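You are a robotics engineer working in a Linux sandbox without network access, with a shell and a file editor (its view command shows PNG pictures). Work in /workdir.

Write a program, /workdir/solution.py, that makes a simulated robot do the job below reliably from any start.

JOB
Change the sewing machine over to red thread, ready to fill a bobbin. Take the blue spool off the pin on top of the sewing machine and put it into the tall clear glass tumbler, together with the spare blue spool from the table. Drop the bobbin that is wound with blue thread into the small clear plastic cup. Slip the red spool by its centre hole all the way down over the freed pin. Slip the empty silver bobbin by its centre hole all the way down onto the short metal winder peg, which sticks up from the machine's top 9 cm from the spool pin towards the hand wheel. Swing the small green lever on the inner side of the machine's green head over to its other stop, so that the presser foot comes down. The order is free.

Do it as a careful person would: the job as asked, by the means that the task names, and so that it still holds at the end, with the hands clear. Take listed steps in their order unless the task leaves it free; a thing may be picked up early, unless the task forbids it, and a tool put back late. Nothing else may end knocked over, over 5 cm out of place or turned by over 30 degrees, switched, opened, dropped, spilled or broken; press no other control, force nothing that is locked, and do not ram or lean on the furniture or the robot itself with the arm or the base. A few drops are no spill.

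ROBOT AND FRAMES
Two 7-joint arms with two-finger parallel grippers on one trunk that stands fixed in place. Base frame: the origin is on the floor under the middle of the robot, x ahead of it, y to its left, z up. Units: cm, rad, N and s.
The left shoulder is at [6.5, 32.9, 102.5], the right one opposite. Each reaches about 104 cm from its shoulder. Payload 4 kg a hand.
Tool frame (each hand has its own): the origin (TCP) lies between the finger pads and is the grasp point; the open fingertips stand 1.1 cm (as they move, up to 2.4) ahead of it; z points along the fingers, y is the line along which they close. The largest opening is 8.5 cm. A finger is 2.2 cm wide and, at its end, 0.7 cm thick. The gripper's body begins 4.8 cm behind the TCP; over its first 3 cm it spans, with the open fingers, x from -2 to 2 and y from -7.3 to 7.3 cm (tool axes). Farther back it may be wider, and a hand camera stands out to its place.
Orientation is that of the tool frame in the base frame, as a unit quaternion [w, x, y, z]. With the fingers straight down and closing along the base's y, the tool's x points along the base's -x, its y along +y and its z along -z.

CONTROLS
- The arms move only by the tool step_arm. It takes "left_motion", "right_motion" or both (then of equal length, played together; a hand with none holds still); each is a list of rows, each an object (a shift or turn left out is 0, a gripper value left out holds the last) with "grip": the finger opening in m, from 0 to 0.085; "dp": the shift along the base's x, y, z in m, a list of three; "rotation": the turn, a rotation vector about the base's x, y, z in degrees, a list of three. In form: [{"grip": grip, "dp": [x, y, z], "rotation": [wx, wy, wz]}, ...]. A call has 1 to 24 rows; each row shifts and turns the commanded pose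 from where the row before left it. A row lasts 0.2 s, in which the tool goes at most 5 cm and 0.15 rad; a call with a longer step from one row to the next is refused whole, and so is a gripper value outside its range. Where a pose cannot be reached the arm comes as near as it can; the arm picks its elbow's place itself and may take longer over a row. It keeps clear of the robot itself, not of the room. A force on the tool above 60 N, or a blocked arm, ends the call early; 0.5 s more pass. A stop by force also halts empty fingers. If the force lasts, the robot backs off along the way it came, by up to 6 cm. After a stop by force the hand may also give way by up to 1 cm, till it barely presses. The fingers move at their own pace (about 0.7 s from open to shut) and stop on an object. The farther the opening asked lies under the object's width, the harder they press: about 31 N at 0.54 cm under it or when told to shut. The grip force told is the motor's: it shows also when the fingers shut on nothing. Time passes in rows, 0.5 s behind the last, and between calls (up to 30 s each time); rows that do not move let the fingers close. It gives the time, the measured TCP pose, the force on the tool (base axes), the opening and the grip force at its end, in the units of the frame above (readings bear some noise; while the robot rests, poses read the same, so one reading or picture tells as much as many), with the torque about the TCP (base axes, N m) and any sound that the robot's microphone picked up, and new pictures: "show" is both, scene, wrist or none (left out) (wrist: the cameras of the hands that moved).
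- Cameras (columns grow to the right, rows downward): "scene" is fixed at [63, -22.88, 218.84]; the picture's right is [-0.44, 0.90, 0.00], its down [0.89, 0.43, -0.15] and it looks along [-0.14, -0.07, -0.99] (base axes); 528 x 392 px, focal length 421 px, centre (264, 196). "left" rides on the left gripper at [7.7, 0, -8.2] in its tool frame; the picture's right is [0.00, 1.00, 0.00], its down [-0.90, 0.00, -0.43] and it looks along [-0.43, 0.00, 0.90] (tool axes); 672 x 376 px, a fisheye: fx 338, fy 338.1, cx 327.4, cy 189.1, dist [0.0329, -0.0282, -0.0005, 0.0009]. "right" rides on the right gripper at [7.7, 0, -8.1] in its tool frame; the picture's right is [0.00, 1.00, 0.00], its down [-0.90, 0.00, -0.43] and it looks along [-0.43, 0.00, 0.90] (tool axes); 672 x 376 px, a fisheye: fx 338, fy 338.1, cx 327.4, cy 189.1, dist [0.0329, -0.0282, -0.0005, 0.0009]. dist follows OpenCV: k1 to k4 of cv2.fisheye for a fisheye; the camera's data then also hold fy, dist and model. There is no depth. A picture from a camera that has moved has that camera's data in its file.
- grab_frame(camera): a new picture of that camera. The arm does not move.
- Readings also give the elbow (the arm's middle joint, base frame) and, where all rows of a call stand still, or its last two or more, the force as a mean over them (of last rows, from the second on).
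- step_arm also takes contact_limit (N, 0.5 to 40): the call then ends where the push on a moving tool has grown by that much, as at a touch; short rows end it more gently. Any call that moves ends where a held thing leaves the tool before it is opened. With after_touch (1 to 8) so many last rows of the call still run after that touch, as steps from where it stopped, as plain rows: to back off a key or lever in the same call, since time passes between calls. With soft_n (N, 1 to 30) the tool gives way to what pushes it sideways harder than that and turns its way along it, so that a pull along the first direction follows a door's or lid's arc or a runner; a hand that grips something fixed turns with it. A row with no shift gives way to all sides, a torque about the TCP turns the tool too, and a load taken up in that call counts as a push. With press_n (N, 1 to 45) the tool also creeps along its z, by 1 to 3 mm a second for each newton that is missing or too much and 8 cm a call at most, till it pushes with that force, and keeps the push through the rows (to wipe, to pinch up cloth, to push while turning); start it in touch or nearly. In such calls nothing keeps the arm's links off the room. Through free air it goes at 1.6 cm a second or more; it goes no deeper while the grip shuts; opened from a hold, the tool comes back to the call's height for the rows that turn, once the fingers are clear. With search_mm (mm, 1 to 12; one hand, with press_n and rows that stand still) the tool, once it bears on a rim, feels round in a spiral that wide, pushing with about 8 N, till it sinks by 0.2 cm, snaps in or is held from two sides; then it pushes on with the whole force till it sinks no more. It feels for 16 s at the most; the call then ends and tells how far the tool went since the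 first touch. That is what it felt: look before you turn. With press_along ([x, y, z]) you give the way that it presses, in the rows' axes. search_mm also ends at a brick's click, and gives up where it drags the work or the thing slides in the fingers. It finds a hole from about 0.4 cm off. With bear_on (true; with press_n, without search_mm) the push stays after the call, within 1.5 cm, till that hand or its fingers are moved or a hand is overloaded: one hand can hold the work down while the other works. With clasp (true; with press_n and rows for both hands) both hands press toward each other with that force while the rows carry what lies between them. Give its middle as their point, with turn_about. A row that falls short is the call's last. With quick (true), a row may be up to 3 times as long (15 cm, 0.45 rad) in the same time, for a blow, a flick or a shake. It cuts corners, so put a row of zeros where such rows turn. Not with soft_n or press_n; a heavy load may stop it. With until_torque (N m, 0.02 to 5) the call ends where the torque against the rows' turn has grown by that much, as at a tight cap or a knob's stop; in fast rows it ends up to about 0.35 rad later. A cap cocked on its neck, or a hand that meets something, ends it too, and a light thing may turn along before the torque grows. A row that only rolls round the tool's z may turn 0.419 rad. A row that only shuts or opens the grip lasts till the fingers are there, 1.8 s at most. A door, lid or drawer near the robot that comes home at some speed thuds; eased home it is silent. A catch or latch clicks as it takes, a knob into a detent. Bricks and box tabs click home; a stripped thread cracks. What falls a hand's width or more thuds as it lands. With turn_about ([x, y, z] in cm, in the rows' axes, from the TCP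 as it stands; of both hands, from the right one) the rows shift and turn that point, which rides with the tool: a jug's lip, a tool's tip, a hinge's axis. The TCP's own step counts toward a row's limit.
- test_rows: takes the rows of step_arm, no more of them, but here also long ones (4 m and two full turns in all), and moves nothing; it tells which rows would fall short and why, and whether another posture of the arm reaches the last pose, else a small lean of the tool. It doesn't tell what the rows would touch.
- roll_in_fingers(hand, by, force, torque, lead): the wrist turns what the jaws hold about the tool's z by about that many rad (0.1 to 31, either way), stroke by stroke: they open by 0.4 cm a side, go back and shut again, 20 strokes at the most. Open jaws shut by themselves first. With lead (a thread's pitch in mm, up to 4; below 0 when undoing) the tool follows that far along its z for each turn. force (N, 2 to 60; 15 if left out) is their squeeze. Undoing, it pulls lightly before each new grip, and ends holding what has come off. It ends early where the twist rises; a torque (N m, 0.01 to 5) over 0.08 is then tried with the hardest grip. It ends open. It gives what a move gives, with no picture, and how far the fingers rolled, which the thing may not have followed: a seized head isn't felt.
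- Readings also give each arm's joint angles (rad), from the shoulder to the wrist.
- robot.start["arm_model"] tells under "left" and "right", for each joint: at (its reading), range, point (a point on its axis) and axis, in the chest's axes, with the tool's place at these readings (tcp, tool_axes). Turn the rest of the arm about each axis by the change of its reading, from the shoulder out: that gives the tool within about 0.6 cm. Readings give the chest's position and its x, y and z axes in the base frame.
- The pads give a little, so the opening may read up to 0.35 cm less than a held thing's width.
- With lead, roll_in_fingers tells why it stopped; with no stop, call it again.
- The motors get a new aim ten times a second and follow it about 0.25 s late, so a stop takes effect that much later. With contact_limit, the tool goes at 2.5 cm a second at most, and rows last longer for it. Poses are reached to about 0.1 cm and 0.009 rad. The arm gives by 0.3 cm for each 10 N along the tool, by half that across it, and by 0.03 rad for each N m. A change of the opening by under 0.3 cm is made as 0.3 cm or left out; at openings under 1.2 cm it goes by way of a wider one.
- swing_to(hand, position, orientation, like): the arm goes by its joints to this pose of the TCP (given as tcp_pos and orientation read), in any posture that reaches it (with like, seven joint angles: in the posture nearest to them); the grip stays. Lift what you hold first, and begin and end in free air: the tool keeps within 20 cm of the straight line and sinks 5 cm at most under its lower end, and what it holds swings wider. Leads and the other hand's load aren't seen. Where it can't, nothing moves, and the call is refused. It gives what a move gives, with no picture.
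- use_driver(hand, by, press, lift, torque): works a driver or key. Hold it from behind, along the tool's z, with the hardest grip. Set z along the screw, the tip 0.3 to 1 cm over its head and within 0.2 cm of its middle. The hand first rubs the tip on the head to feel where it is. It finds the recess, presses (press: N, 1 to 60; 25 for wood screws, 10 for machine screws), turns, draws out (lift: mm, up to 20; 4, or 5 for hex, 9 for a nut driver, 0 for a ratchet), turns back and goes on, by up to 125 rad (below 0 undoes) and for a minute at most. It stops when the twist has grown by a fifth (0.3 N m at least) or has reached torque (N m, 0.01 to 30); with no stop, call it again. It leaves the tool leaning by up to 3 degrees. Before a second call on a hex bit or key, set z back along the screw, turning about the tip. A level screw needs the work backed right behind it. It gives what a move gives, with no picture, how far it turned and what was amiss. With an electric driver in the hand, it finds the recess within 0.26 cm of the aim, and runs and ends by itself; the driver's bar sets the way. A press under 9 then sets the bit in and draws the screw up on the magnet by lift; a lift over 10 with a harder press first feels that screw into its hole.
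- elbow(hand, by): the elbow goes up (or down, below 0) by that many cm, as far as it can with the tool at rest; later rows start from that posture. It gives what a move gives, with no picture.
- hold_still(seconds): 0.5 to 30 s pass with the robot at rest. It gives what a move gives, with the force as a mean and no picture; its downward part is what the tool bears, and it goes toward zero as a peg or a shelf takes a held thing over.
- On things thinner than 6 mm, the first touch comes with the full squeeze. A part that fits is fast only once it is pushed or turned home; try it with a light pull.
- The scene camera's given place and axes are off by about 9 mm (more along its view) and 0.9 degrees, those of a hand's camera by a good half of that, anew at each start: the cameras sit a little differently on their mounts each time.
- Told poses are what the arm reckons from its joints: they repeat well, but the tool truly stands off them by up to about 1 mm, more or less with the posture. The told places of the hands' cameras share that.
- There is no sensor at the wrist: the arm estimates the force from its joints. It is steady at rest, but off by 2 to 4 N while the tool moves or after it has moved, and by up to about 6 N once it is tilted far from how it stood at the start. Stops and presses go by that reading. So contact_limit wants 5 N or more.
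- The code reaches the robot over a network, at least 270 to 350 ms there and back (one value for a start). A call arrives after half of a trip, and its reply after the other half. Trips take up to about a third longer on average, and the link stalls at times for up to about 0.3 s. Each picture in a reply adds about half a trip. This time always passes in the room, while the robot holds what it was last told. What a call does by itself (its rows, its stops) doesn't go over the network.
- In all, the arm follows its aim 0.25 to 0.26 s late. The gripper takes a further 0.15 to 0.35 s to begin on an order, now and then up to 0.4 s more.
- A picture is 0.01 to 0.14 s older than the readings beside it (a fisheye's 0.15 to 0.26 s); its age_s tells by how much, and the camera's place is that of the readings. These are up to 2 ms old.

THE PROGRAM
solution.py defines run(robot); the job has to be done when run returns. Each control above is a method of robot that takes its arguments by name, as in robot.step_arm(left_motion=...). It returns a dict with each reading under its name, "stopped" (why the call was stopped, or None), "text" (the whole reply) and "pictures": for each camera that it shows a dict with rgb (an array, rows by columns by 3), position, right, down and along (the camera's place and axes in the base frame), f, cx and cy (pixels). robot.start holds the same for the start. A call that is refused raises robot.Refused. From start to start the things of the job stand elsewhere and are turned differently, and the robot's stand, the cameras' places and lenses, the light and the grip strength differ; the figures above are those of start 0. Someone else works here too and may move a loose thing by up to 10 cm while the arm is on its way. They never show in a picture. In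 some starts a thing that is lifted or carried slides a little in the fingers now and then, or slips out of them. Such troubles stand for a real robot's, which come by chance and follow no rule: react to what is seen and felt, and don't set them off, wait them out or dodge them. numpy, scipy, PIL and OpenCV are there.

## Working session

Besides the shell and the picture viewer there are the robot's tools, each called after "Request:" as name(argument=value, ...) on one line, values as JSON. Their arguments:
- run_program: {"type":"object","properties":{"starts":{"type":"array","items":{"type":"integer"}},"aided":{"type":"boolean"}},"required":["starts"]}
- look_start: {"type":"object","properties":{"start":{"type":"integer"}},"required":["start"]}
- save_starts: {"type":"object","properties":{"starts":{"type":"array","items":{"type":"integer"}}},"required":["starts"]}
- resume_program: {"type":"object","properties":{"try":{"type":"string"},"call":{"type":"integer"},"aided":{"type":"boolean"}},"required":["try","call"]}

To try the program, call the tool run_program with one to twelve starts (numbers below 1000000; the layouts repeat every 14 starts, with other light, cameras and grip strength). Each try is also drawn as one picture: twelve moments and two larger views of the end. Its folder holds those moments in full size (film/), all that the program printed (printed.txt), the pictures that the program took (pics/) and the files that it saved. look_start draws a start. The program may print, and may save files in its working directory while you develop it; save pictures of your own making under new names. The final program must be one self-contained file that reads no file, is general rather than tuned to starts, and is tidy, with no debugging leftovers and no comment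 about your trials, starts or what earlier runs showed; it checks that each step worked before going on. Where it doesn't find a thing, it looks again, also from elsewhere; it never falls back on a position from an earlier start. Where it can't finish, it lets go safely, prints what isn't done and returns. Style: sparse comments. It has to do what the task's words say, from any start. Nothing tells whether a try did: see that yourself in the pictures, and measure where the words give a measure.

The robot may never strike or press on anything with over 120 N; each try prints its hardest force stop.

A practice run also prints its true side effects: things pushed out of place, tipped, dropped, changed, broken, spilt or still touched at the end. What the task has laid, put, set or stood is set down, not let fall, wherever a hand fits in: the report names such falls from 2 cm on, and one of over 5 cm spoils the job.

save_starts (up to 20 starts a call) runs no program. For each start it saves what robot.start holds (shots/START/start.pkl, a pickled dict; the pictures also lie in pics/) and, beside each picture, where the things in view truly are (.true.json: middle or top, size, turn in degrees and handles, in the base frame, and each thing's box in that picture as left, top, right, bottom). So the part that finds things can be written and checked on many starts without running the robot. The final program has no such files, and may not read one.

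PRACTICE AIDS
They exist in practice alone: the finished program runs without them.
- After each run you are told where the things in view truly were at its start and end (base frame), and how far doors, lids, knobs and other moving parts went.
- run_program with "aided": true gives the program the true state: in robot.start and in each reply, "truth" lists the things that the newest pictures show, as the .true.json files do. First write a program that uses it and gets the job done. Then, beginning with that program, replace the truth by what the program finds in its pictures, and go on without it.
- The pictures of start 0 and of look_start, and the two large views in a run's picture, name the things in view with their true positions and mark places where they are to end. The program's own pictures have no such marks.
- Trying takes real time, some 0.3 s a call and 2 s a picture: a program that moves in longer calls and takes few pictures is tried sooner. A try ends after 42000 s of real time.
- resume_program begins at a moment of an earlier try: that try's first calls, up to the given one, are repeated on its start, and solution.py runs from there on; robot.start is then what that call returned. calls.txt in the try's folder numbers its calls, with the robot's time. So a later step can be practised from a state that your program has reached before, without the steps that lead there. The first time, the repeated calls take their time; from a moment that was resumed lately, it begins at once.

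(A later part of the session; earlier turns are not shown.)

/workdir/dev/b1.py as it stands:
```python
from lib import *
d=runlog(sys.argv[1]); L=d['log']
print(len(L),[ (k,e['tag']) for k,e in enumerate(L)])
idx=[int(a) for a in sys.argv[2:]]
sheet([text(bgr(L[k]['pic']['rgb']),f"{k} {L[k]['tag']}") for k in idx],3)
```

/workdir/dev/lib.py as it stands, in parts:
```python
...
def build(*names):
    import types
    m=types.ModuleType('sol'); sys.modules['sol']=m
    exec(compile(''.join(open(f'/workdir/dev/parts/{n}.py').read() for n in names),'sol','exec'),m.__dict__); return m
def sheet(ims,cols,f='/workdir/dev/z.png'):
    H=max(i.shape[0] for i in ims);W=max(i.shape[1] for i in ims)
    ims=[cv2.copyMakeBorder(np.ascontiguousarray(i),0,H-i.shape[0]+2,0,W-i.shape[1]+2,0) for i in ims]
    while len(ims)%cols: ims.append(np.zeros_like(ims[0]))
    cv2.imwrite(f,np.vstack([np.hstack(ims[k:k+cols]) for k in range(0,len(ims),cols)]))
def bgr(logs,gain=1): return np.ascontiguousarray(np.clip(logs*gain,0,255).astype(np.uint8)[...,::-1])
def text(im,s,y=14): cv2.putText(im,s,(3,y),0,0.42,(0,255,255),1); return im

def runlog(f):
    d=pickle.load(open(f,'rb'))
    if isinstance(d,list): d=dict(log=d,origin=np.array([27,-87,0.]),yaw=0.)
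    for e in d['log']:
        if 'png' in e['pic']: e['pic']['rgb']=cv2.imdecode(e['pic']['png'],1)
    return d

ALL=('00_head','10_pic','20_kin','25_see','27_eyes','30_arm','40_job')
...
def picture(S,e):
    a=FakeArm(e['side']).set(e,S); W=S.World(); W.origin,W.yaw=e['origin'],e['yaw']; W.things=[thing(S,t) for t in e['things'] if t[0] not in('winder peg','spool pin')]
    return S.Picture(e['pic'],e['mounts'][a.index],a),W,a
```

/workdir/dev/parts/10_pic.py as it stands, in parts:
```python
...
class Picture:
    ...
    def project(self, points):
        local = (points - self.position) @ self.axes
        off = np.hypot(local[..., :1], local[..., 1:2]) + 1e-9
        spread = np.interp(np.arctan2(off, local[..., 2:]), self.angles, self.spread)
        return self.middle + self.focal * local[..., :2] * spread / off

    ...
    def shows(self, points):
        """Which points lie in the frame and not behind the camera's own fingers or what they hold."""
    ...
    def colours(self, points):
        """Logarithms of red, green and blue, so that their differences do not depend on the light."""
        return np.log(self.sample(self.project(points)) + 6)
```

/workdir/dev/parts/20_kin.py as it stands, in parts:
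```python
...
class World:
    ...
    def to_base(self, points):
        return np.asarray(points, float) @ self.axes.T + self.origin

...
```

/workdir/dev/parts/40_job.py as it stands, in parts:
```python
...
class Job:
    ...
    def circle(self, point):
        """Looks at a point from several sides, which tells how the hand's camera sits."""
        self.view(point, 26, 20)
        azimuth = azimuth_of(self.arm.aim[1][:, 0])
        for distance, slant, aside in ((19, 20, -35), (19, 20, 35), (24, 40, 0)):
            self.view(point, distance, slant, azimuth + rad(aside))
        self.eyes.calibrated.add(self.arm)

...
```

```bash
cd /workdir && head -c 9000 runs/016_start0/printed.txt
```

```text
survey t 0.0
    reach right az -42 q [-0.98 -0.23 -0.74  1.33  0.18  1.43 -0.55] cpu0.2
  [2] t6 <module>.run.survey r cpu0.6: blue_spool[ 0.19 -0.34] winder_peg[ 0.15 -0.37]
    reach right az -45 q [-0.96 -0.26 -0.69  1.54  0.16  1.24 -0.56] cpu0.1
  [3] t9 survey.circle.view r cpu0.5: blue_spool[ 0.06 -0.21] winder_peg[-0.02 -0.21]
    reach right az -75 q [-2.01 -0.46 -1.57  1.44  0.06  1.31 -0.98] cpu0.3
  [4] t15 survey.circle.view r cpu0.8: blue_spool[ 0.02 -0.11]
    reach right az -15 q [-2.21  0.51 -2.29  1.79  0.62  1.09 -0.4 ] cpu0.2
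  [5] t20 survey.circle.view r cpu0.7: blue_spool[-0.05 -0.07] winder_peg[-0.09 -0.04]
    reach right az -45 q [-1.95  0.34 -2.63  2.07  1.18  1.42 -1.71] cpu0.2
  [6] t27 survey.circle.view r cpu0.7: blue_spool[-0.04 -0.06] winder_peg[-0.1  -0.11]
    reach right az -30 q [-1.98 -0.57 -2.6   1.97  1.16  0.68 -2.21] cpu0.2
  [7] t31 survey.search.view r cpu0.8: tumbler[0.09 0.05] blue_spool[ 0.18 -0.07] blue_bobbin[ 0.25 -0.16]
    reach right az -30 q [-1.5  -0.43 -2.57  2.25  1.02  0.91 -2.44] cpu0.1
  [8] t34 survey.search.view r cpu0.8: red_spool[-0.   -0.07] empty_bobbin[ 0.14 -0.09]
    reach right az -15 q [-2.27 -0.71 -2.4   1.78  1.57  0.12 -2.24] cpu0.3
  [9] t39 survey.search.view r cpu0.7: tumbler[-0.11 -0.13] blue_spool[-0.01 -0.12] blue_bobbin[-0.01 -0.12] cup[-0.09 -0.09]
stow blue spool t 39.4
    choose ([('r', 36), ('r', 43), ('r', 52)], ('right', 36)) cpu0.3
pick blue spool right tilt36 t 39.4
    reach right az -0 q [-2.36 -0.87 -1.97  1.53  1.91 -0.77 -2.43] cpu0.5
  [10] t48 fetch.pick.approach r cpu0.5: tumbler[-0.18 -0.2 ] cup[-0.05 -0.14] blue_spool[-0.02 -0.13] blue_bobbin[-0.04 -0.15]
  [11] t50 fetch.pick.approach r cpu0.4: tumbler[-0.17 -0.24] cup[ 0.01 -0.21] blue_spool[-0.01 -0.14] blue_bobbin[-0.02 -0.18]
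    feel False left [-0.03  0.03  0.03] cpu0.0
    load[12] [-1.8  -0.02  3.51] pitch 36.0 change [ 0.02 -0.02  0.02] 0.0 op 2.89 err [-0.02 -0.1   0.02] tilt 0 believed 0
    reach right az 15 q [-2.75 -1.07 -2.05  0.66  2.02 -1.26 -2.67] cpu0.4
    load[13] [-1.78  0.05  3.53] pitch 36.0 change [0.02 0.07 0.01] 0.0 op 2.89 err [ 0.02 -0.12 -0.04] tilt 8 believed 8
  [13] t61 run.stow.approach r cpu0.6: tumbler[ 0.01 -0.17] cup[-0.01 -0.29]
    count_spools (0, None) cpu0.1
    load[14] [-1.84  0.02  3.49] pitch 36.0 change [-0.06 -0.03 -0.04] 0.0 op 2.89 err [ 0.06 -0.15  0.04] tilt 8 believed 8
  [14] t63 run.stow.approach r cpu0.7: cup[-0.06 -0.22]
    reach right az 15 q [-2.33 -0.98 -1.8   1.89  1.04 -1.04 -1.48] cpu0.1
    load[15] [-1.78  0.01  3.53] pitch 36.0 change [ 0.06 -0.01  0.04] 0.0 op 2.89 err [ 0.04 -0.09 -0.04] tilt 19 believed 19
  [15] t73 approach.search.view r cpu0.8: cup[-0.02 -0.25] blue_bobbin[-0.02 -0.2 ] tumbler[-0.06 -0.17]
    reach right az 15 q [-2.72 -1.18 -1.64  0.64  1.63 -1.41 -2.64] cpu0.5
    load[16] [-1.79 -0.02  3.52] pitch 36.0 change [-0.01 -0.03 -0.01] 0.0 op 2.89 err [ 0.01 -0.17 -0.06] tilt 8 believed 8
  [16] t79 run.stow.approach r cpu0.5: tumbler[ 0.02 -0.14] cup[ 0.02 -0.28]
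    count_spools (0, None) cpu0.1
    load[17] [-1.76  0.01  3.54] pitch 36.0 change [0.03 0.03 0.02] 0.0 op 2.89 err [ 0.06 -0.18 -0.04] tilt 8 believed 8
  [17] t82 run.stow.approach r cpu0.8: cup[-0.01 -0.26]
    reach right az 15 q [-2.3  -1.13 -1.62  1.89  0.99 -1.22 -1.61] cpu0.1
    load[18] [-1.75 -0.03  3.55] pitch 36.0 change [ 0.01 -0.04  0.01] 0.0 op 2.89 err [ 0.06 -0.17 -0.09] tilt 19 believed 19
  [18] t92 approach.search.view r cpu0.7: cup[ 0.02 -0.25] blue_bobbin[ 0.01 -0.19] tumbler[-0.04 -0.17]
    reach right az 15 q [-2.72 -1.18 -1.64  0.64  1.63 -1.42 -2.65] cpu0.5
    load[19] [-1.81 -0.02  3.51] pitch 36.0 change [-0.06  0.01 -0.04] 0.0 op 2.83 err [ 0.07 -0.16  0.03] tilt 8 believed 8
  [19] t96 run.stow.approach r cpu0.6: tumbler[-0.01 -0.15] cup[-0.01 -0.26]
    count_spools (0, None) cpu0.1
    load[20] [-1.76 -0.04  3.54] pitch 36.0 change [ 0.05 -0.02  0.04] 0.0 op 2.83 err [ 0.06 -0.16  0.01] tilt 8 believed 8
  [20] t98 run.stow.approach r cpu0.6: cup[ 0.01 -0.25]
    reach right az 15 q [-2.29 -1.13 -1.61  1.88  1.   -1.21 -1.62] cpu0.1
    load[21] [-1.81  0.    3.51] pitch 36.0 change [-0.04  0.04 -0.03] 0.0 op 2.83 err [-0.06 -0.11 -0.01] tilt 19 believed 19
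  [21] t108 approach.search.view r cpu0.8: cup[ 0.01 -0.28] blue_bobbin[ 0.   -0.23] tumbler[-0.07 -0.25]
    reach right az 15 q [-2.72 -1.18 -1.64  0.64  1.63 -1.41 -2.65] cpu0.5
    load[22] [-1.8   0.12  3.52] pitch 36.0 change [0.01 0.11 0.01] 0.0 op 2.83 err [ 0.07 -0.18 -0.04] tilt 8 believed 8
  [22] t112 run.stow.approach r cpu0.6: tumbler[ 0.03 -0.2 ] cup[ 0.04 -0.29]
    count_spools (0, None) cpu0.1
    load[23] [-1.81  0.03  3.51] pitch 36.0 change [-0.01 -0.09 -0.01] 0.0 op 2.83 err [ 0.01 -0.25 -0.03] tilt 8 believed 8
  [23] t115 run.stow.approach r cpu0.5: tumbler[ 0.03 -0.17] cup[ 0.03 -0.3 ]
    feel False left [-0.05  0.05 -0.  ] cpu0.0
    load[24] [-1.77  0.08  3.53] pitch 36.0 change [0.03 0.05 0.02] 0.0 op 2.83 err [ 0.08 -0.21 -0.03] tilt 8 believed 8
  [24] t118 run.stow.check_unmoved r cpu0.6: tumbler[ 0.03 -0.17] cup[ 0.04 -0.28]
    creep False left [-0.03 -0.    0.02] lag [-0.02  0.    0.01] F [2.8 0.2 0.4] cpu0.0
    let_go (array([ 87.37, -18.66,  83.23]), 3.33) cpu0.0
  [25] t136 run.stow.verify r cpu0.4: tumbler[ 0.07 -0.18] cup[ 0.04 -0.29]
    count_spools (1, array([-1.54, -0.36, -0.  ])) cpu0.1
stow blue spool t 135.9
    choose ([('r', 35), ('r', 44)], ('right', 35)) cpu0.3
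pick blue spool right tilt35 t 135.9
    reach right az -30 q [-2.29 -0.66 -0.87  1.53  2.19 -1.55 -2.47] cpu0.2
  [26] t142 fetch.pick.approach r cpu0.6: blue_spool[-0.08 -0.16] winder_peg[-0.07 -0.14]
  [27] t145 fetch.pick.approach r cpu0.6: blue_spool[-0.08 -0.15]
    feel False left [ 0.03 -0.03 -0.02] cpu0.0
    load[28] [-0.51  0.07  3.51] pitch 35.0 change [-0.01  0.07 -0.01] 0.0 op 2.68 err [-0.09 -0.24  0.1 ] tilt 1 believed 0
    reach right az 13 q [-2.54 -1.22 -1.51  1.03  1.45 -1.33 -2.44] cpu0.3
    load[29] [-0.51  0.1   3.51] pitch 35.0 change [0.   0.03 0.  ] 0.0 op 2.68 err [ 0.12 -0.26  0.09] tilt 1 believed 0
  [29] t158 run.stow.approach r cpu0.6: tumbler[ 0.03 -0.18] cup[ 0.04 -0.28]
    count_spools (0, array([-1.54, -0.36, -0.  ])) cpu0.1
    load[30] [-0.53  0.07  3.5 ] pitch 35.0 change [-0.02 -0.04 -0.01] 0.0 op 2.68 err [ 0.05 -0.29  0.09] tilt 1 believed 0
  [30] t161 run.stow.approach r cpu0.6: cup[ 0.03 -0.27]
    reach right az -0 q [-2.05 -1.33 -1.41  1.85  1.09 -1.01 -2.16] cpu0.1
    load[31] [-0.49  0.16  3.52] pitch 35.0 change [0.03 0.09 0.02] 0.0 op 2.68 err [-0.   -0.25  0.12] tilt 20 believed 20
  [31] t166 approach.search.view r cpu0.8: cup[ 0.04 -0.26] blue_bobbin[ 0.03 -0.23] tumbler[-0.04 -0.21]
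    reach right az 13 q [-2.54 -1.21 -1.52  1.03  1.46 -1.32 -2.44] cpu0.2
    load[32] [-0.5   0.07  3.51] pitch 35.0 change [-0.01 -0.09 -0.01] 0.0 op 2.68 err [ 0.04 -0.19  0.06] tilt 1 believed 0
  [32] t169 run.stow.approach r cpu0.6: tumbler[ 0.04 -0.17] cup[ 0.05 -0.26] blue_bobbin[ 0.04 -0.21]
    count_spools (0, array([-1.54, -0.36, -0.  ])) cpu0.1
    load[33] [-0.52  0.06  3.5 ] pitch 35.0 change [-0.02 -0.01 -0.01] 0.0 op 2.68 err [ 0.04 -0.25 -0.  ] tilt 1 believed 0
  [33] t172 run.stow.approach r cpu0.7: cup[ 0.04 -0.26]
    reach right az -0 q [-2.05 -1.32 -1.42  1.85  1.1  -1.   -2.15] cpu0.1
    load[34] [-0.53  0.04  3.5 ] pitch 35.0 change [-0.   -0.01 -0.  ] -0.0 op 2.68 err [-0.01 -0.25  0.06] tilt 20 believed 20
  [34] t177 approach.search.view r cpu0.9: cup[ 0.04 -0.26] blue_bobbin[ 0.04 -0.21] tumbler[ 0.02 -0.18]
    reach right az 13 q [-2.54 -1.2  -1.54  1.03  1.48 -1.31 -2.43] cpu0.2
    load[35] [-0.51  0.13  3.51] pitch 35.0 change [0.01 0.09 0.01] 0.0 op 2.68 err [ 0.06 -0.27  0.15] tilt 1 believed 0
  [35] t181 run.stow.approach r cpu0.6: tumbler[ 0.03 -0.18] cup[ 0.04 -0.26]
    count_spools (0, array([-1.54, -0.36, -0.  ])) cpu0.1
    load[36] [-0.5   0.    3.52] pitch 35.0 change [ 0.01 -0.13  0.01] 0.0 op 2.68 err [ 0.03 -0.23  0.01] tilt 1 believed 0
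  [36] t183 run.stow.approach r cpu0.7: cup[ 0.03 -0.27]
    reach right az -0 q [-2.05 -1.29 -1.45  1.85  1.1  -0.97 -2.14] cpu0.1
    load[37] [-0.49  0.07  3.52] pitch 35.0 change [0.   0.07 0.  ] 0.0 op 2.68 err [ 0.02 -0.2   0.08] tilt 20 believed 20
  [37] t188 approach.search.view r cpu0.8: cup[ 0.03 -0.26] blue_bobbin[ 0.03 -0.22] tumbler[-0.04 -0.18]
    reach right az 13 q [-2.54 -1.2  -1.55  1.02  1.5  -1.3  -2.43] cpu0.2
    load[38] [-0.51  0.1   3.5 ] pitch 35.0 change [-0.02  0.03 -0.01] -0.0 op 2.68 err [ 0.07 -0.29  0.04] tilt 1 believed 0
  [38] t192 run.stow.approach r cpu0.6: tumbler[ 0.03 -0.21] cup[ 0.02 -0.27] blue_bobbin[ 0.03 -0.23]
    count_spools (1, array([-1.52, -0.34, -0.  ])) cpu0.1
    load[39] [-0.5   0.01  3.51] pitch 35.0 change [ 0.01 -0.09  0.01] -0.0 op 2.68 err [ 0.04 -0.21  0.02] tilt 1 believed 0
  [39] t195 run.stow.approach r cpu0.7: cup[ 0.02 -0.26]
    reach right az -0
```

```bash
cd /workdir/dev && python3 b1.py ../runs/016_start0/log.pkl 13 14 23 24 25 29 30 33 15 | tail -c 300; grep -n "Trouble\|^stow\|^drop\|^mount\|^lower\|^set_down\|Not done" ../runs/016_start0/printed.txt
```

```text
ch'), (101, 'fetch.pick.approach'), (102, 'fetch.pick.approach'), (103, 'fetch.pick.approach'), (104, 'drop_bobbin.fetch.pick'), (105, 'run.drop_bobbin.approach'), (106, 'run.drop_bobbin.approach'), (107, 'approach.search.view'), (108, 'run.drop_bobbin.approach'), (109, 'run.drop_bobbin.approach')]
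18:stow blue spool t 39.4
66:stow blue spool t 135.9
119:Trouble: the way keeps changing
121:set_down [-4. 22. 80.] t 213.3
129:stow blue spool t 238.2
183:Trouble: the way keeps changing
185:set_down [-4. 22. 80.] t 326.6
193:mount_spool t 347.2
215:mount_bobbin t 408.3
240:drop_bobbin t 478.0
288:Trouble: the way keeps changing
290:set_down [ 4. 32. 80.] t 547.8
298:drop_bobbin t 565.5
350:Trouble: the way keeps changing
352:set_down [ 4. 32. 80.] t 642.2
360:lower_foot t 661.3
364:Trouble: the lever is not down
366:lower_foot t 679.2
370:Trouble: the lever is not down
372:stow blue spool t 695.7
425:Trouble: the way keeps changing
427:set_down [-2. 24. 80.] t 770.1
435:stow blue spool t 790.5
488:Trouble: the way keeps changing
490:set_down [-2. 24. 80.] t 868.2
498:drop_bobbin t 887.0
546:Trouble: the way keeps changing
548:set_down [ 6. 32. 80.] t 959.1
556:drop_bobbin t 978.2
602:Trouble: the way keeps changing
604:set_down [ 6. 32. 80.] t 1041.2
612:lower_foot t 1060.5
616:Trouble: the lever is not down
618:lower_foot t 1077.0
622:Trouble: the lever is not down
624:stow blue spool t 1092.2
677:Trouble: the way keeps changing
679:set_down [-2. 24. 80.] t 1169.3
687:stow blue spool t 1190.0
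740:Trouble: the way keeps changing
742:set_down [-2. 24. 80.] t 1267.1
750:drop_bobbin t 1287.5
798:Trouble: the way keeps changing
800:set_down [ 6. 32. 80.] t 1361.6
808:drop_bobbin t 1381.2
856:Trouble: the way keeps changing
858:set_down [ 6. 32. 80.] t 1456.5
866:lower_foot t 1476.8
870:Trouble: the lever is not down
872:lower_foot t 1494.1
876:Trouble: the lever is not down
879:Not done: blue spool from the pin into the tumbler
880:Not done: blue bobbin into the cup
881:Not done: presser foot down
882:mounts [[ 0.    0.    0.    0.    0.    0.  ]
```

View /workdir/dev/z.png

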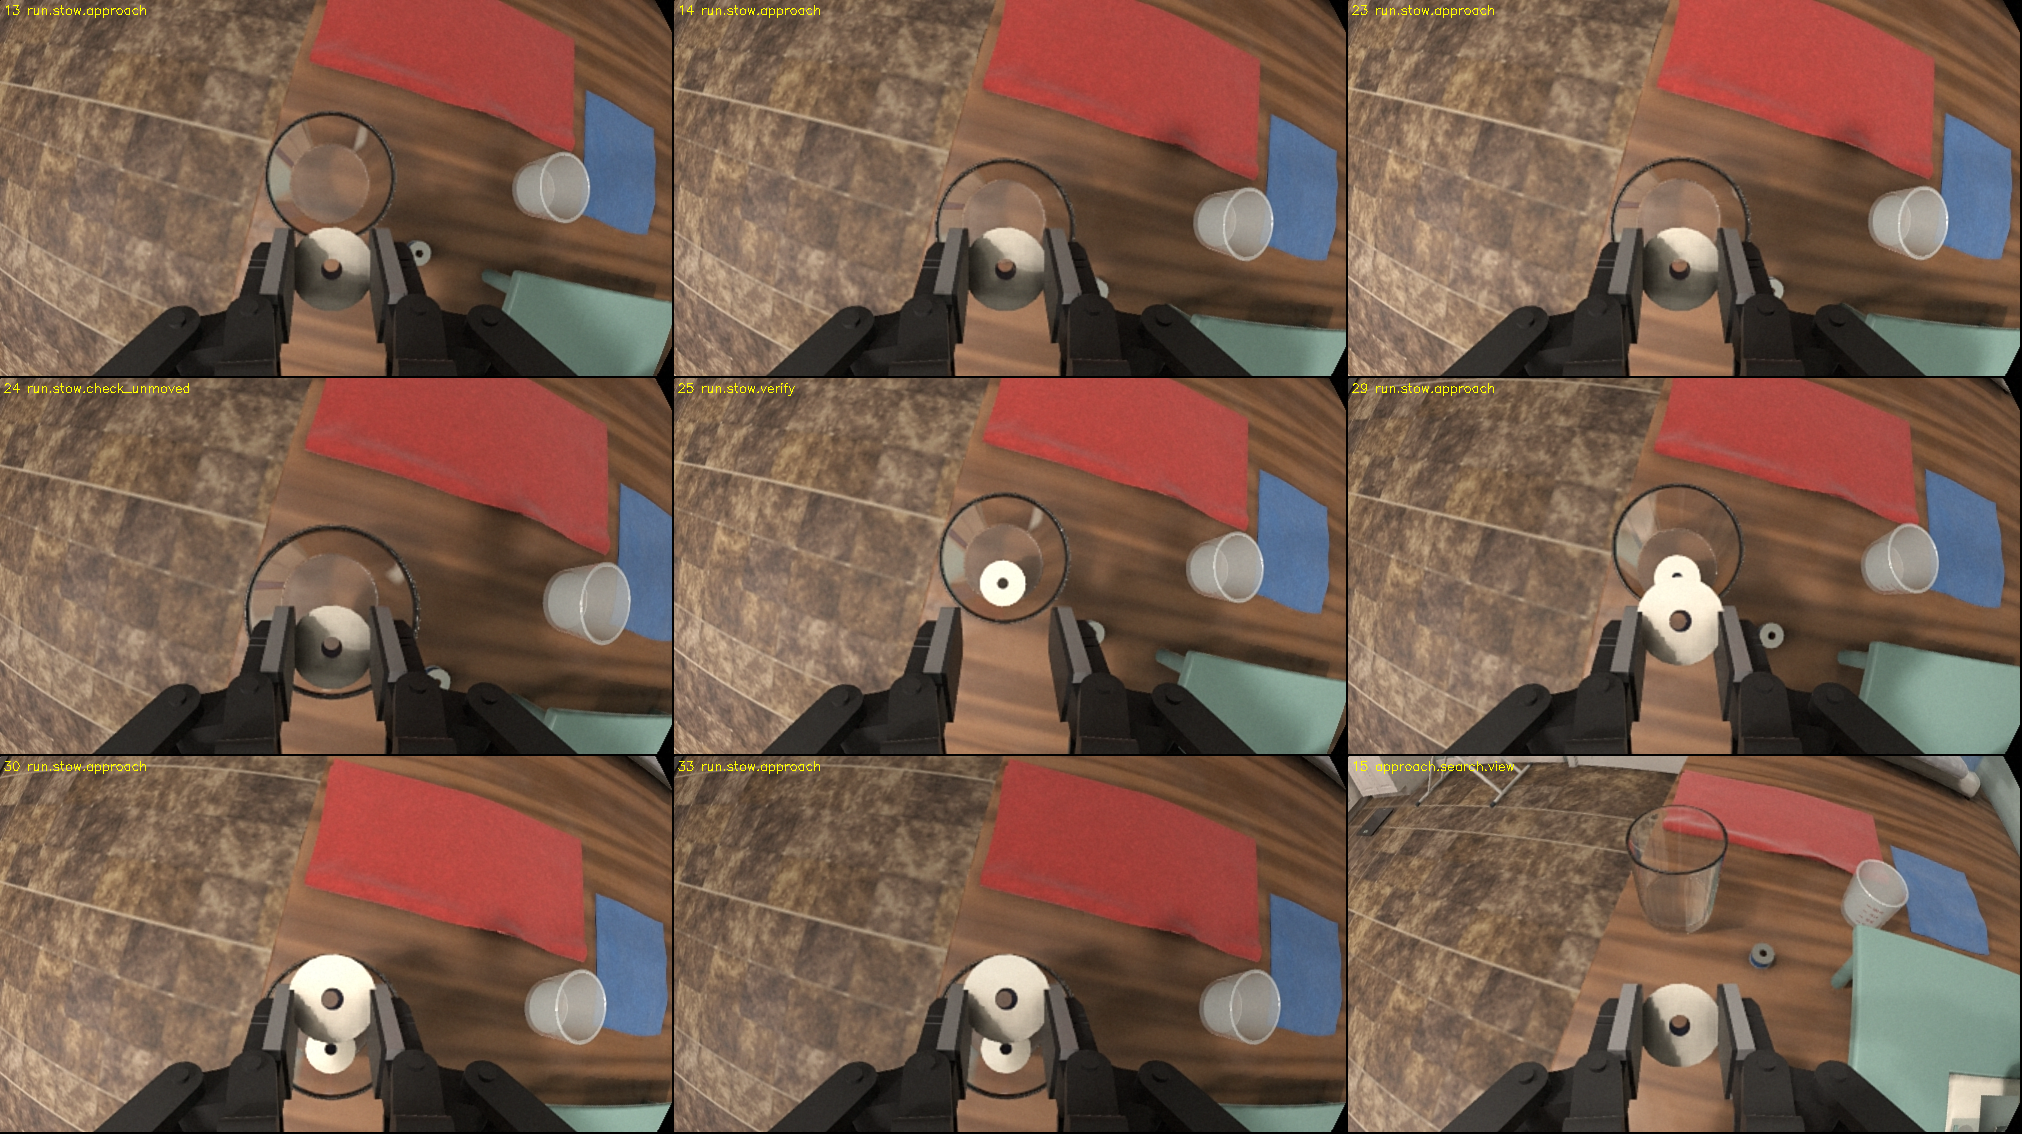

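```bash
cd /workdir/dev && cat > c1.py <<'E'
from lib import *
ims=[]
for s,idx in ((0,(105,106)),):
    L=runlog(f'../runs/016_start{s}/log.pkl')['log']
    ims+=[text(bgr(L[k]['pic']['rgb']),f"{s}/{k} {L[k]['tag']}") for k in idx]
S=build(*ALL)
for s in (1,2,3):
    L=runlog(f'../runs/016_start{s}/log.pkl')['log']
    for k,e in enumerate(L):
        if e['tag'].endswith('lower_foot') or (s==2 and 'drop_bobbin' in e['tag'] and 'verify' in e['tag']) or (s==2 and 'verify.view' in e['tag']):
            im=text(bgr(e['pic']['rgb']),f"{s}/{k} {e['tag']}")
            P,W,a=picture(S,e)
            if 'lower' in e['tag']:
                lengths = np.linspace(0.75, 0.95, 12)[:, None] * S.LEVER_LENGTH
                pts = W.to_base(S.LEVER_PIVOT + lengths * [0, np.cos(S.LEVER_DOWN), np.sin(S.LEVER_DOWN)])
                c=P.colours(pts); print(s,k,P.shows(pts)*1,c[:,1]-c[:,0])
                for u in P.project(pts): cv2.circle(im,(int(u[0]),int(u[1])),0,(0,0,255),-1)
            ims.append(im)
sheet(ims[:12],3)
E
python3 c1.py
```

```text
1 58 [1 1 1 1 1 1 1 1 1 1 0 0] [ 0.11  0.1   0.1   0.1   0.09  0.09  0.09  0.07  0.05  0.02 -0.03 -0.07]
1 59 [1 1 1 1 1 1 1 1 0 0 0 0] [ 0.1   0.1   0.09  0.1   0.09  0.07  0.08  0.09  0.07  0.03 -0.02 -0.05]
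1 60 [1 1 1 1 1 1 1 1 1 0 0 0] [ 0.09  0.09  0.08  0.08  0.07  0.07  0.07  0.07  0.06  0.03 -0.01 -0.04]
1 61 [1 1 1 1 1 1 1 1 1 0 0 0] [ 0.11  0.1   0.1   0.1   0.09  0.09  0.09  0.09  0.07  0.02 -0.02 -0.06]
2 47 [1 1 1 1 1 1 1 1 1 1 1 1] [ 0.18  0.19  0.19  0.19  0.19  0.19  0.19  0.17  0.1   0.03 -0.01 -0.03]
3 45 [1 1 1 1 1 1 1 1 1 1 1 1] [0.14 0.14 0.14 0.14 0.15 0.15 0.15 0.15 0.15 0.16 0.14 0.08]
```

View /workdir/dev/z.png

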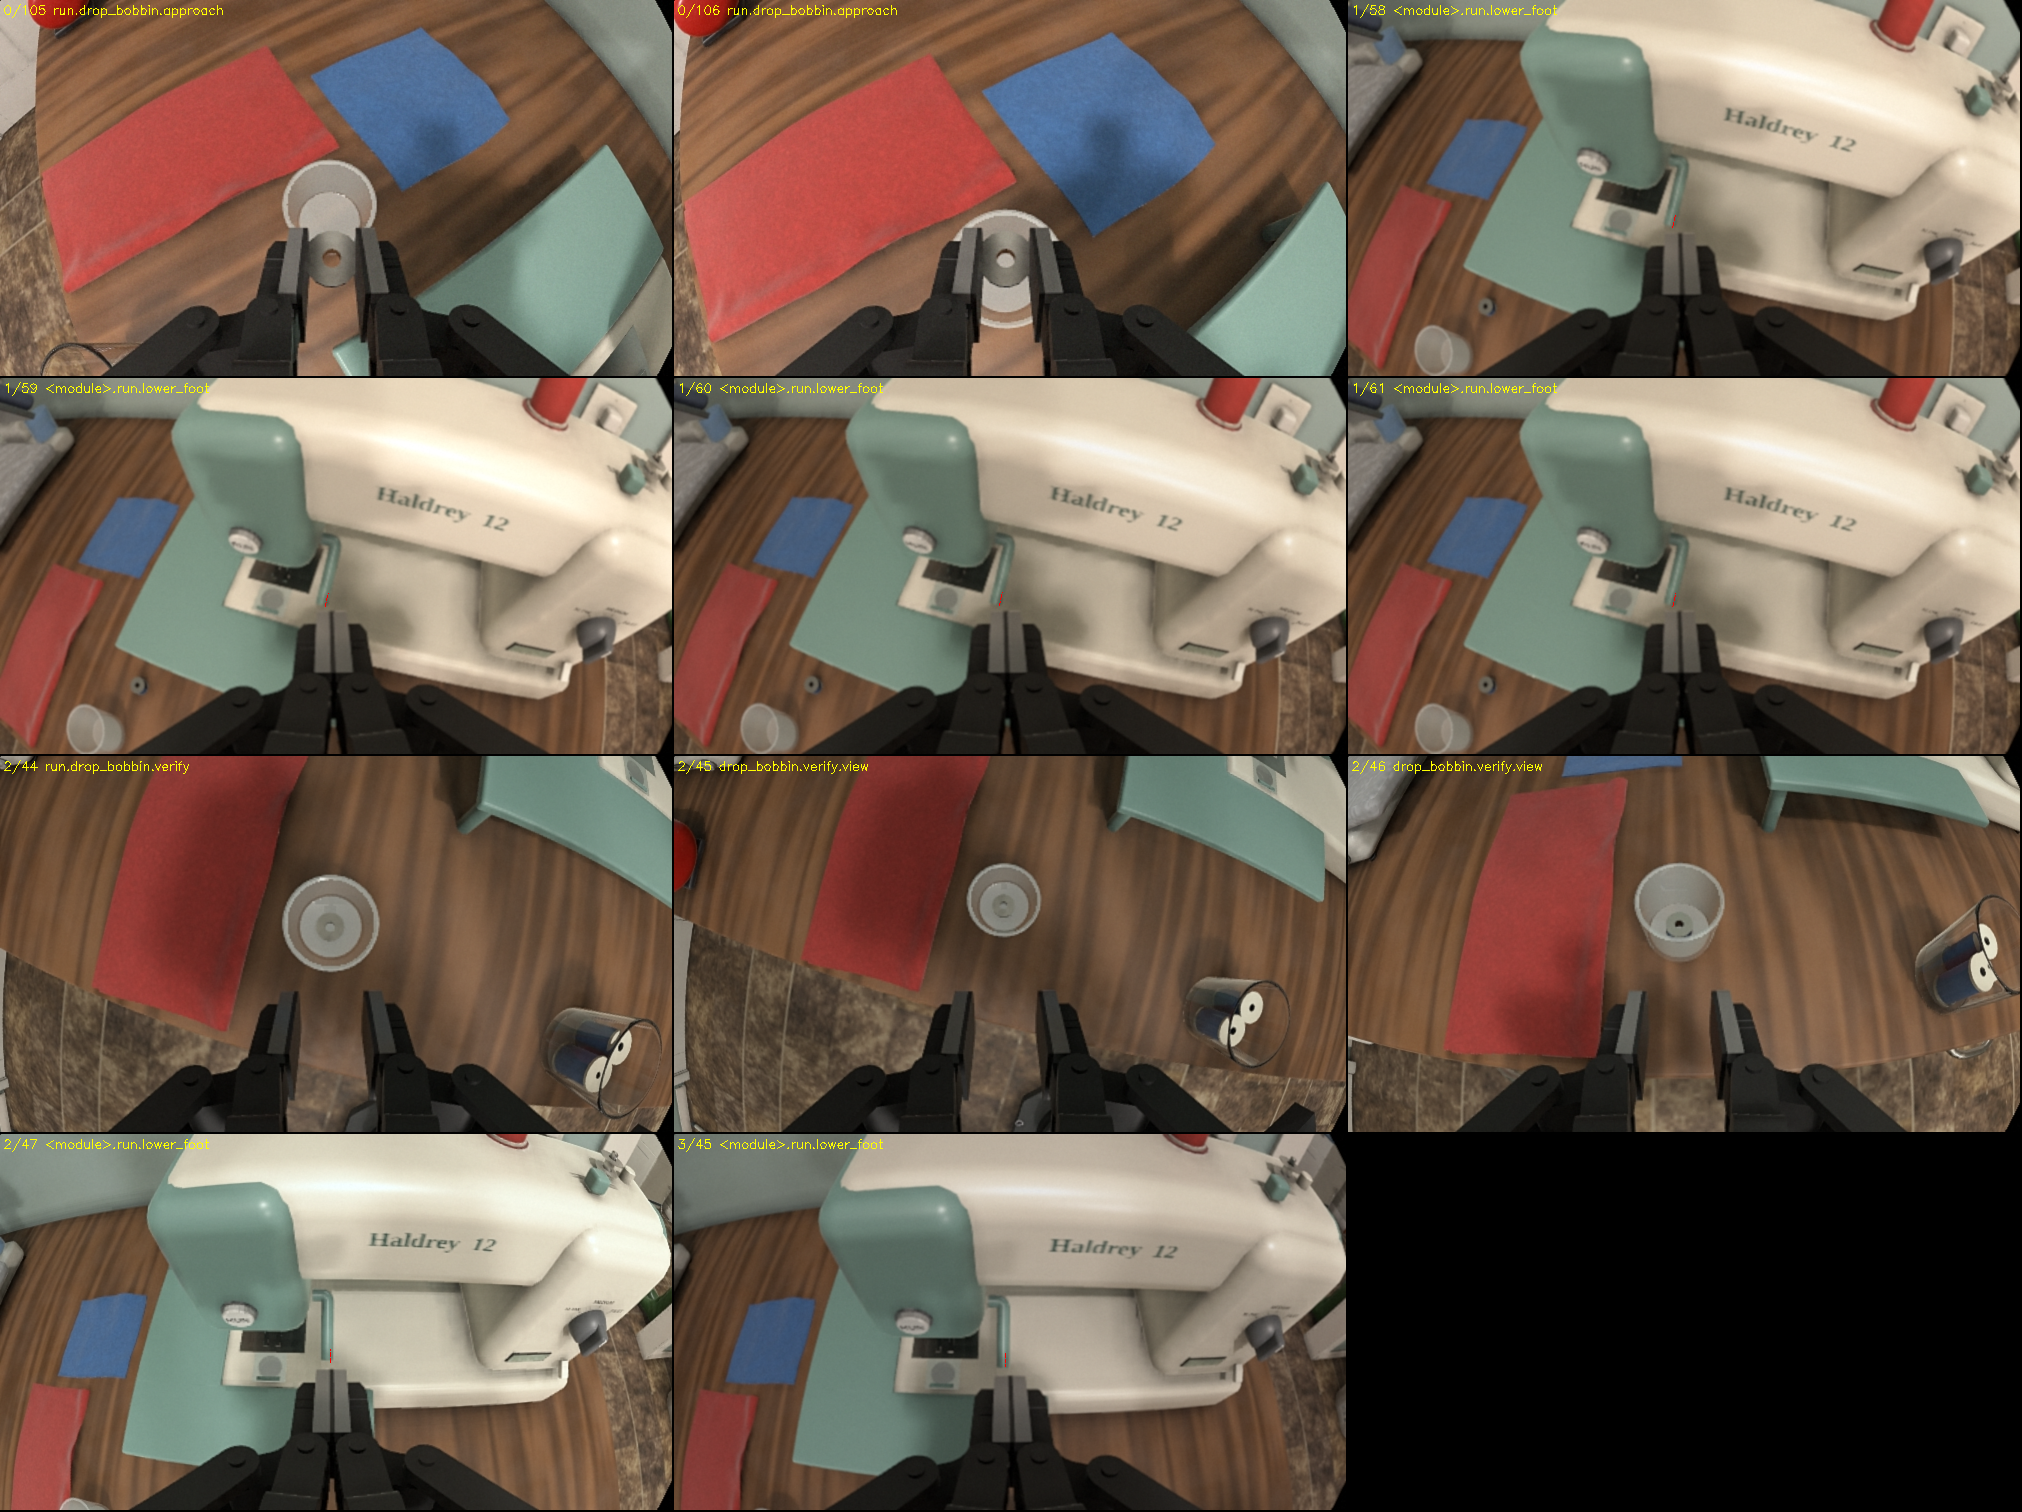

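```bash
cd /workdir/dev && cat truth.py; grep -n "MOVED\|Trouble\|choose" ../runs/016_start1/printed.txt | head -30; grep -n -A32 "^mount_bobbin" ../runs/016_start3/printed.txt; ls ../runs/016_start3 ../shots/1 ../shots/1/pics
```

```text
import pickle,numpy as np,json
def load(s):
    d=pickle.load(open(f'/workdir/shots/{s}/start.pkl','rb'))
    T={}
    for c in ['scene','left','right']:
        for t in json.load(open(f'/workdir/shots/{s}/pics/000_{c}.true.json'))['things']:
            key=(t['name'],tuple(t.get('centre',t.get('top'))))
            if key not in T: T[key]=t
    T=list(T.values())
    sp=[t for t in T if t['name']=='thread spool' and abs(t['centre'][2]-111.5)<1][0]
    a=np.radians(sp['yaw']-90)
    o=np.array(sp['centre']);o[2]=0
    return d,T,o,a
if __name__=='__main__':
  np.set_printoptions(precision=1,suppress=True)
  for s in range(6,20):
    d,T,o,a=load(s)
    R=np.array([[np.cos(a),-np.sin(a),0],[np.sin(a),np.cos(a),0],[0,0,1]])
    f=lambda p:R.T@(np.array(p)-o)
    print('==',s,'pin',o,'yaw',np.degrees(a).round(),'robot',f([0,0,0])[:2],'Lsh',f([6,33,102])[:2],'Rsh',f([6,-33,102])[:2],'cam',f(d['pictures']['scene']['position']))
    if s>11:print('    ',' | '.join(f"{t['name'].replace('sewing machine ','')} {f(t.get('centre',t.get('top')))[:2]}" for t in T if t['name'] in('thread spool','bobbin','tumbler','dosing cup')))
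17:    choose ([('r', 20), ('r', 10), ('r', 29), ('r', 36), ('l', 20), ('l', 29), ('r', 43), ('l', 36), ('r', 52), ('l', 43), ('l', 52)], ('right', 20)) cpu1.0
38:    choose ([('r', 12), ('r', 2), ('r', 21), ('r', 28), ('r', 35), ('l', 21), ('l', 12), ('l', 28), ('r', 44), ('l', 35), ('l', 44)], ('right', 35)) cpu1.0
91:Trouble: the way keeps changing
102:    choose ([('r', 12), ('r', 2), ('r', 21), ('r', 28), ('r', 35), ('l', 12), ('r', 44)], ('right', 12)) cpu0.6
126:    choose ([('r', 45)], ('right', 45)) cpu0.2
148:    choose ([('r', 45), ('r', 30)], ('right', 30)) cpu0.3
173:    choose ([('r', 45), ('r', 58), ('l', 45), ('l', 25), ('l', 58)], None) cpu0.3
175:    choose ([('r', 25), ('r', 45), ('r', 5), ('r', 58), ('l', 45), ('l', 25), ('l', 58)], None) cpu0.5
176:    choose ([('r', 45), ('r', 25), ('r', 5), ('r', 58), ('l', 45), ('l', 58)], None) cpu0.4
177:    choose ([('r', 25), ('r', 45), ('r', 5), ('r', 58), ('l', 45), ('l', 25), ('l', 58)], None) cpu0.4
178:    choose ([('r', 45), ('r', 25), ('r', 5), ('r', 58), ('l', 45), ('l', 58)], None) cpu0.4
179:    choose ([('r', 25), ('r', 45), ('r', 5), ('r', 58), ('l', 58)], None) cpu0.4
180:    choose ([('r', 45), ('r', 25), ('r', 5), ('r', 58), ('l', 45), ('l', 25), ('l', 58)], None) cpu0.4
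181:    choose ([('r', 45), ('r', 25), ('r', 5), ('r', 58), ('l', 45), ('l', 58)], None) cpu0.4
182:    choose ([('r', 45), ('r', 58), ('l', 45), ('l', 25), ('l', 58)], None) cpu0.3
183:Trouble: no grasp suits the blue bobbin
186:    choose ([('r', 45), ('r', 58), ('l', 45), ('l', 25), ('l', 58)], None) cpu0.3
188:    choose ([('r', 25), ('r', 45), ('r', 5), ('r', 58), ('l', 45), ('l', 25), ('l', 58)], None) cpu0.5
189:    choose ([('r', 45), ('r', 25), ('r', 5), ('r', 58), ('l', 45), ('l', 58)], None) cpu0.4
190:    choose ([('r', 25), ('r', 45), ('r', 5), ('r', 58), ('l', 45), ('l', 25), ('l', 58)], None) cpu0.5
191:    choose ([('r', 45), ('r', 25), ('r', 5), ('r', 58), ('l', 45), ('l', 58)], None) cpu0.4
192:    choose ([('r', 25), ('r', 45), ('r', 5), ('r', 58), ('l', 58)], None) cpu0.4
193:    choose ([('r', 45), ('r', 25), ('r', 5), ('r', 58), ('l', 45), ('l', 25), ('l', 58)], None) cpu0.4
194:    choose ([('r', 45), ('r', 25), ('r', 5), ('r', 58), ('l', 45), ('l', 58)], None) cpu0.3
195:    choose ([('r', 45), ('r', 58), ('l', 45), ('l', 25), ('l', 58)], None) cpu0.3
196:Trouble: no grasp suits the blue bobbin
202:Trouble: the lever is not down
208:Trouble: the lever is not down
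211:    choose ([('r', 45), ('r', 58), ('l', 45), ('l', 25), ('l', 58)], None) cpu0.3
213:    choose ([('r', 45), ('r', 25), ('r', 5), ('r', 58), ('l', 45), ('l', 25), ('l', 58)], None) cpu0.5
85:mount_bobbin t 210.8
86-    choose ([('r', 45)], ('right', 45)) cpu0.1
87-pick empty bobbin right tilt45 t 210.8
88-    reach right az -120 q [ 0.33  0.56  0.33  1.79  0.5   1.3  -2.36] cpu0.3
89-  [31] t218 fetch.pick.approach r cpu0.1: tumbler[0.03 0.06] cup[-0.01  0.01] blue_bobbin[ 0.02 -0.01] empty_bobbin[ 0.03 -0.06]
90-  [32] t221 fetch.pick.approach r cpu0.5: tumbler[0.01 0.15] empty_bobbin[ 0.03 -0.02]
91-    feel False left [-0.    0.02 -0.03] cpu0.0
92-    load[33] [-0.78  0.    2.14] pitch 45.0 change [0.01 0.   0.01] -0.0 op 1.85 err [ 0.03  0.   -0.03] tilt 1 believed 0
93-    reach right az -120 q [-0.23  0.23  0.79  1.6   0.61  1.08 -1.33] cpu0.3
94-    load[34] [-0.8  -0.04  2.12] pitch 45.0 change [-0.02 -0.04 -0.02] -0.0 op 1.85 err [ 0.08 -0.08  0.02] tilt 1 believed 0
95-  [34] t234 mount_bobbin.thread.approach r cpu0.5: winder_peg[-0.01 -0.1 ]
96-    load[35] [-0.8   0.01  2.12] pitch 45.0 change [0.   0.04 0.  ] -0.0 op 1.85 err [-0.03  0.01  0.01] tilt 1 believed 0
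97-  [35] t236 mount_bobbin.thread.approach r cpu0.5: 
98-find_hole [ -8.01   2.68 113.89]  t 239.2
99-      tap [ 0.21 -0.03  0.75] [-0.5  0.5  0.2]
100-    creep True left [ 0.02 -0.02  0.83] lag [ 0.02 -0.01  0.39] F [-0.2  2.6  8.6] cpu0.0
101-      tap [-0.   -0.06 -0.06] [-0.9  1.1  6.8]
102-      tap [ 0.03  0.   -0.06] [0.1 2.4 7.6]
103-      tap [-0.06 -0.01 -0.07] [-1.   2.8  7.7]
104-      tap [-0.03  0.08 -0.29] [0.7 0.5 4. ]
105-    creep True left [ 0.01 -0.02  3.45] lag [ 0.01 -0.02  1.52] F [-0.6  6.6 27.7] cpu0.0
106-    load[36] [-0.45 -0.01  1.75] pitch 43.3 change [ 0.35 -0.02 -0.37] -1.7 op 1.81 err [-0.01 -0.05 -0.06] tilt 0 believed 3
107-    let_go (array([ 18.57, -84.95, 109.45]), 2.59) cpu0.0
108-  [37] t281 mount_bobbin.thread.verify r cpu0.5: 
109-    is_seated True cpu0.0
110-drop_bobbin t 281.4
111-    choose ([('r', 25), ('r', 10)], ('right', 25)) cpu0.3
112-pick blue bobbin right tilt25 t 281.4
113-    reach right az -105 q [-0.13  0.91  0.38  0.86  0.14  1.37 -1.5 ] cpu0.4
114-  [38] t289 fetch.pick.approach r cpu0.1: tumbler[ 0.05 -0.01] cup[ 0.   -0.02] blue_bobbin[ 0.01 -0.05]
115-  [39] t292 fetch.pick.approach r cpu0.4: blue_bobbin[ 0.02 -0.02]
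116-    feel False left [-0.04  0.02 -0.04] cpu0.0
117-    load[40] [-0.49 -0.02  2.18] pitch 25.0 change [-0.01 -0.02 -0.01] 0.0 op 2.07 err [ 0.01 -0.02  0.  ] tilt 0 believed 0
../runs/016_start3:
calls.txt
film
film.png
log.pkl
pics
printed.txt
solution.py

../shots/1:
pics
start.pkl

../shots/1/pics:
000_left.json
000_left.png
000_left.true.json
000_right.json
000_right.png
000_right.true.json
000_scene.json
000_scene.png
000_scene.true.json
```

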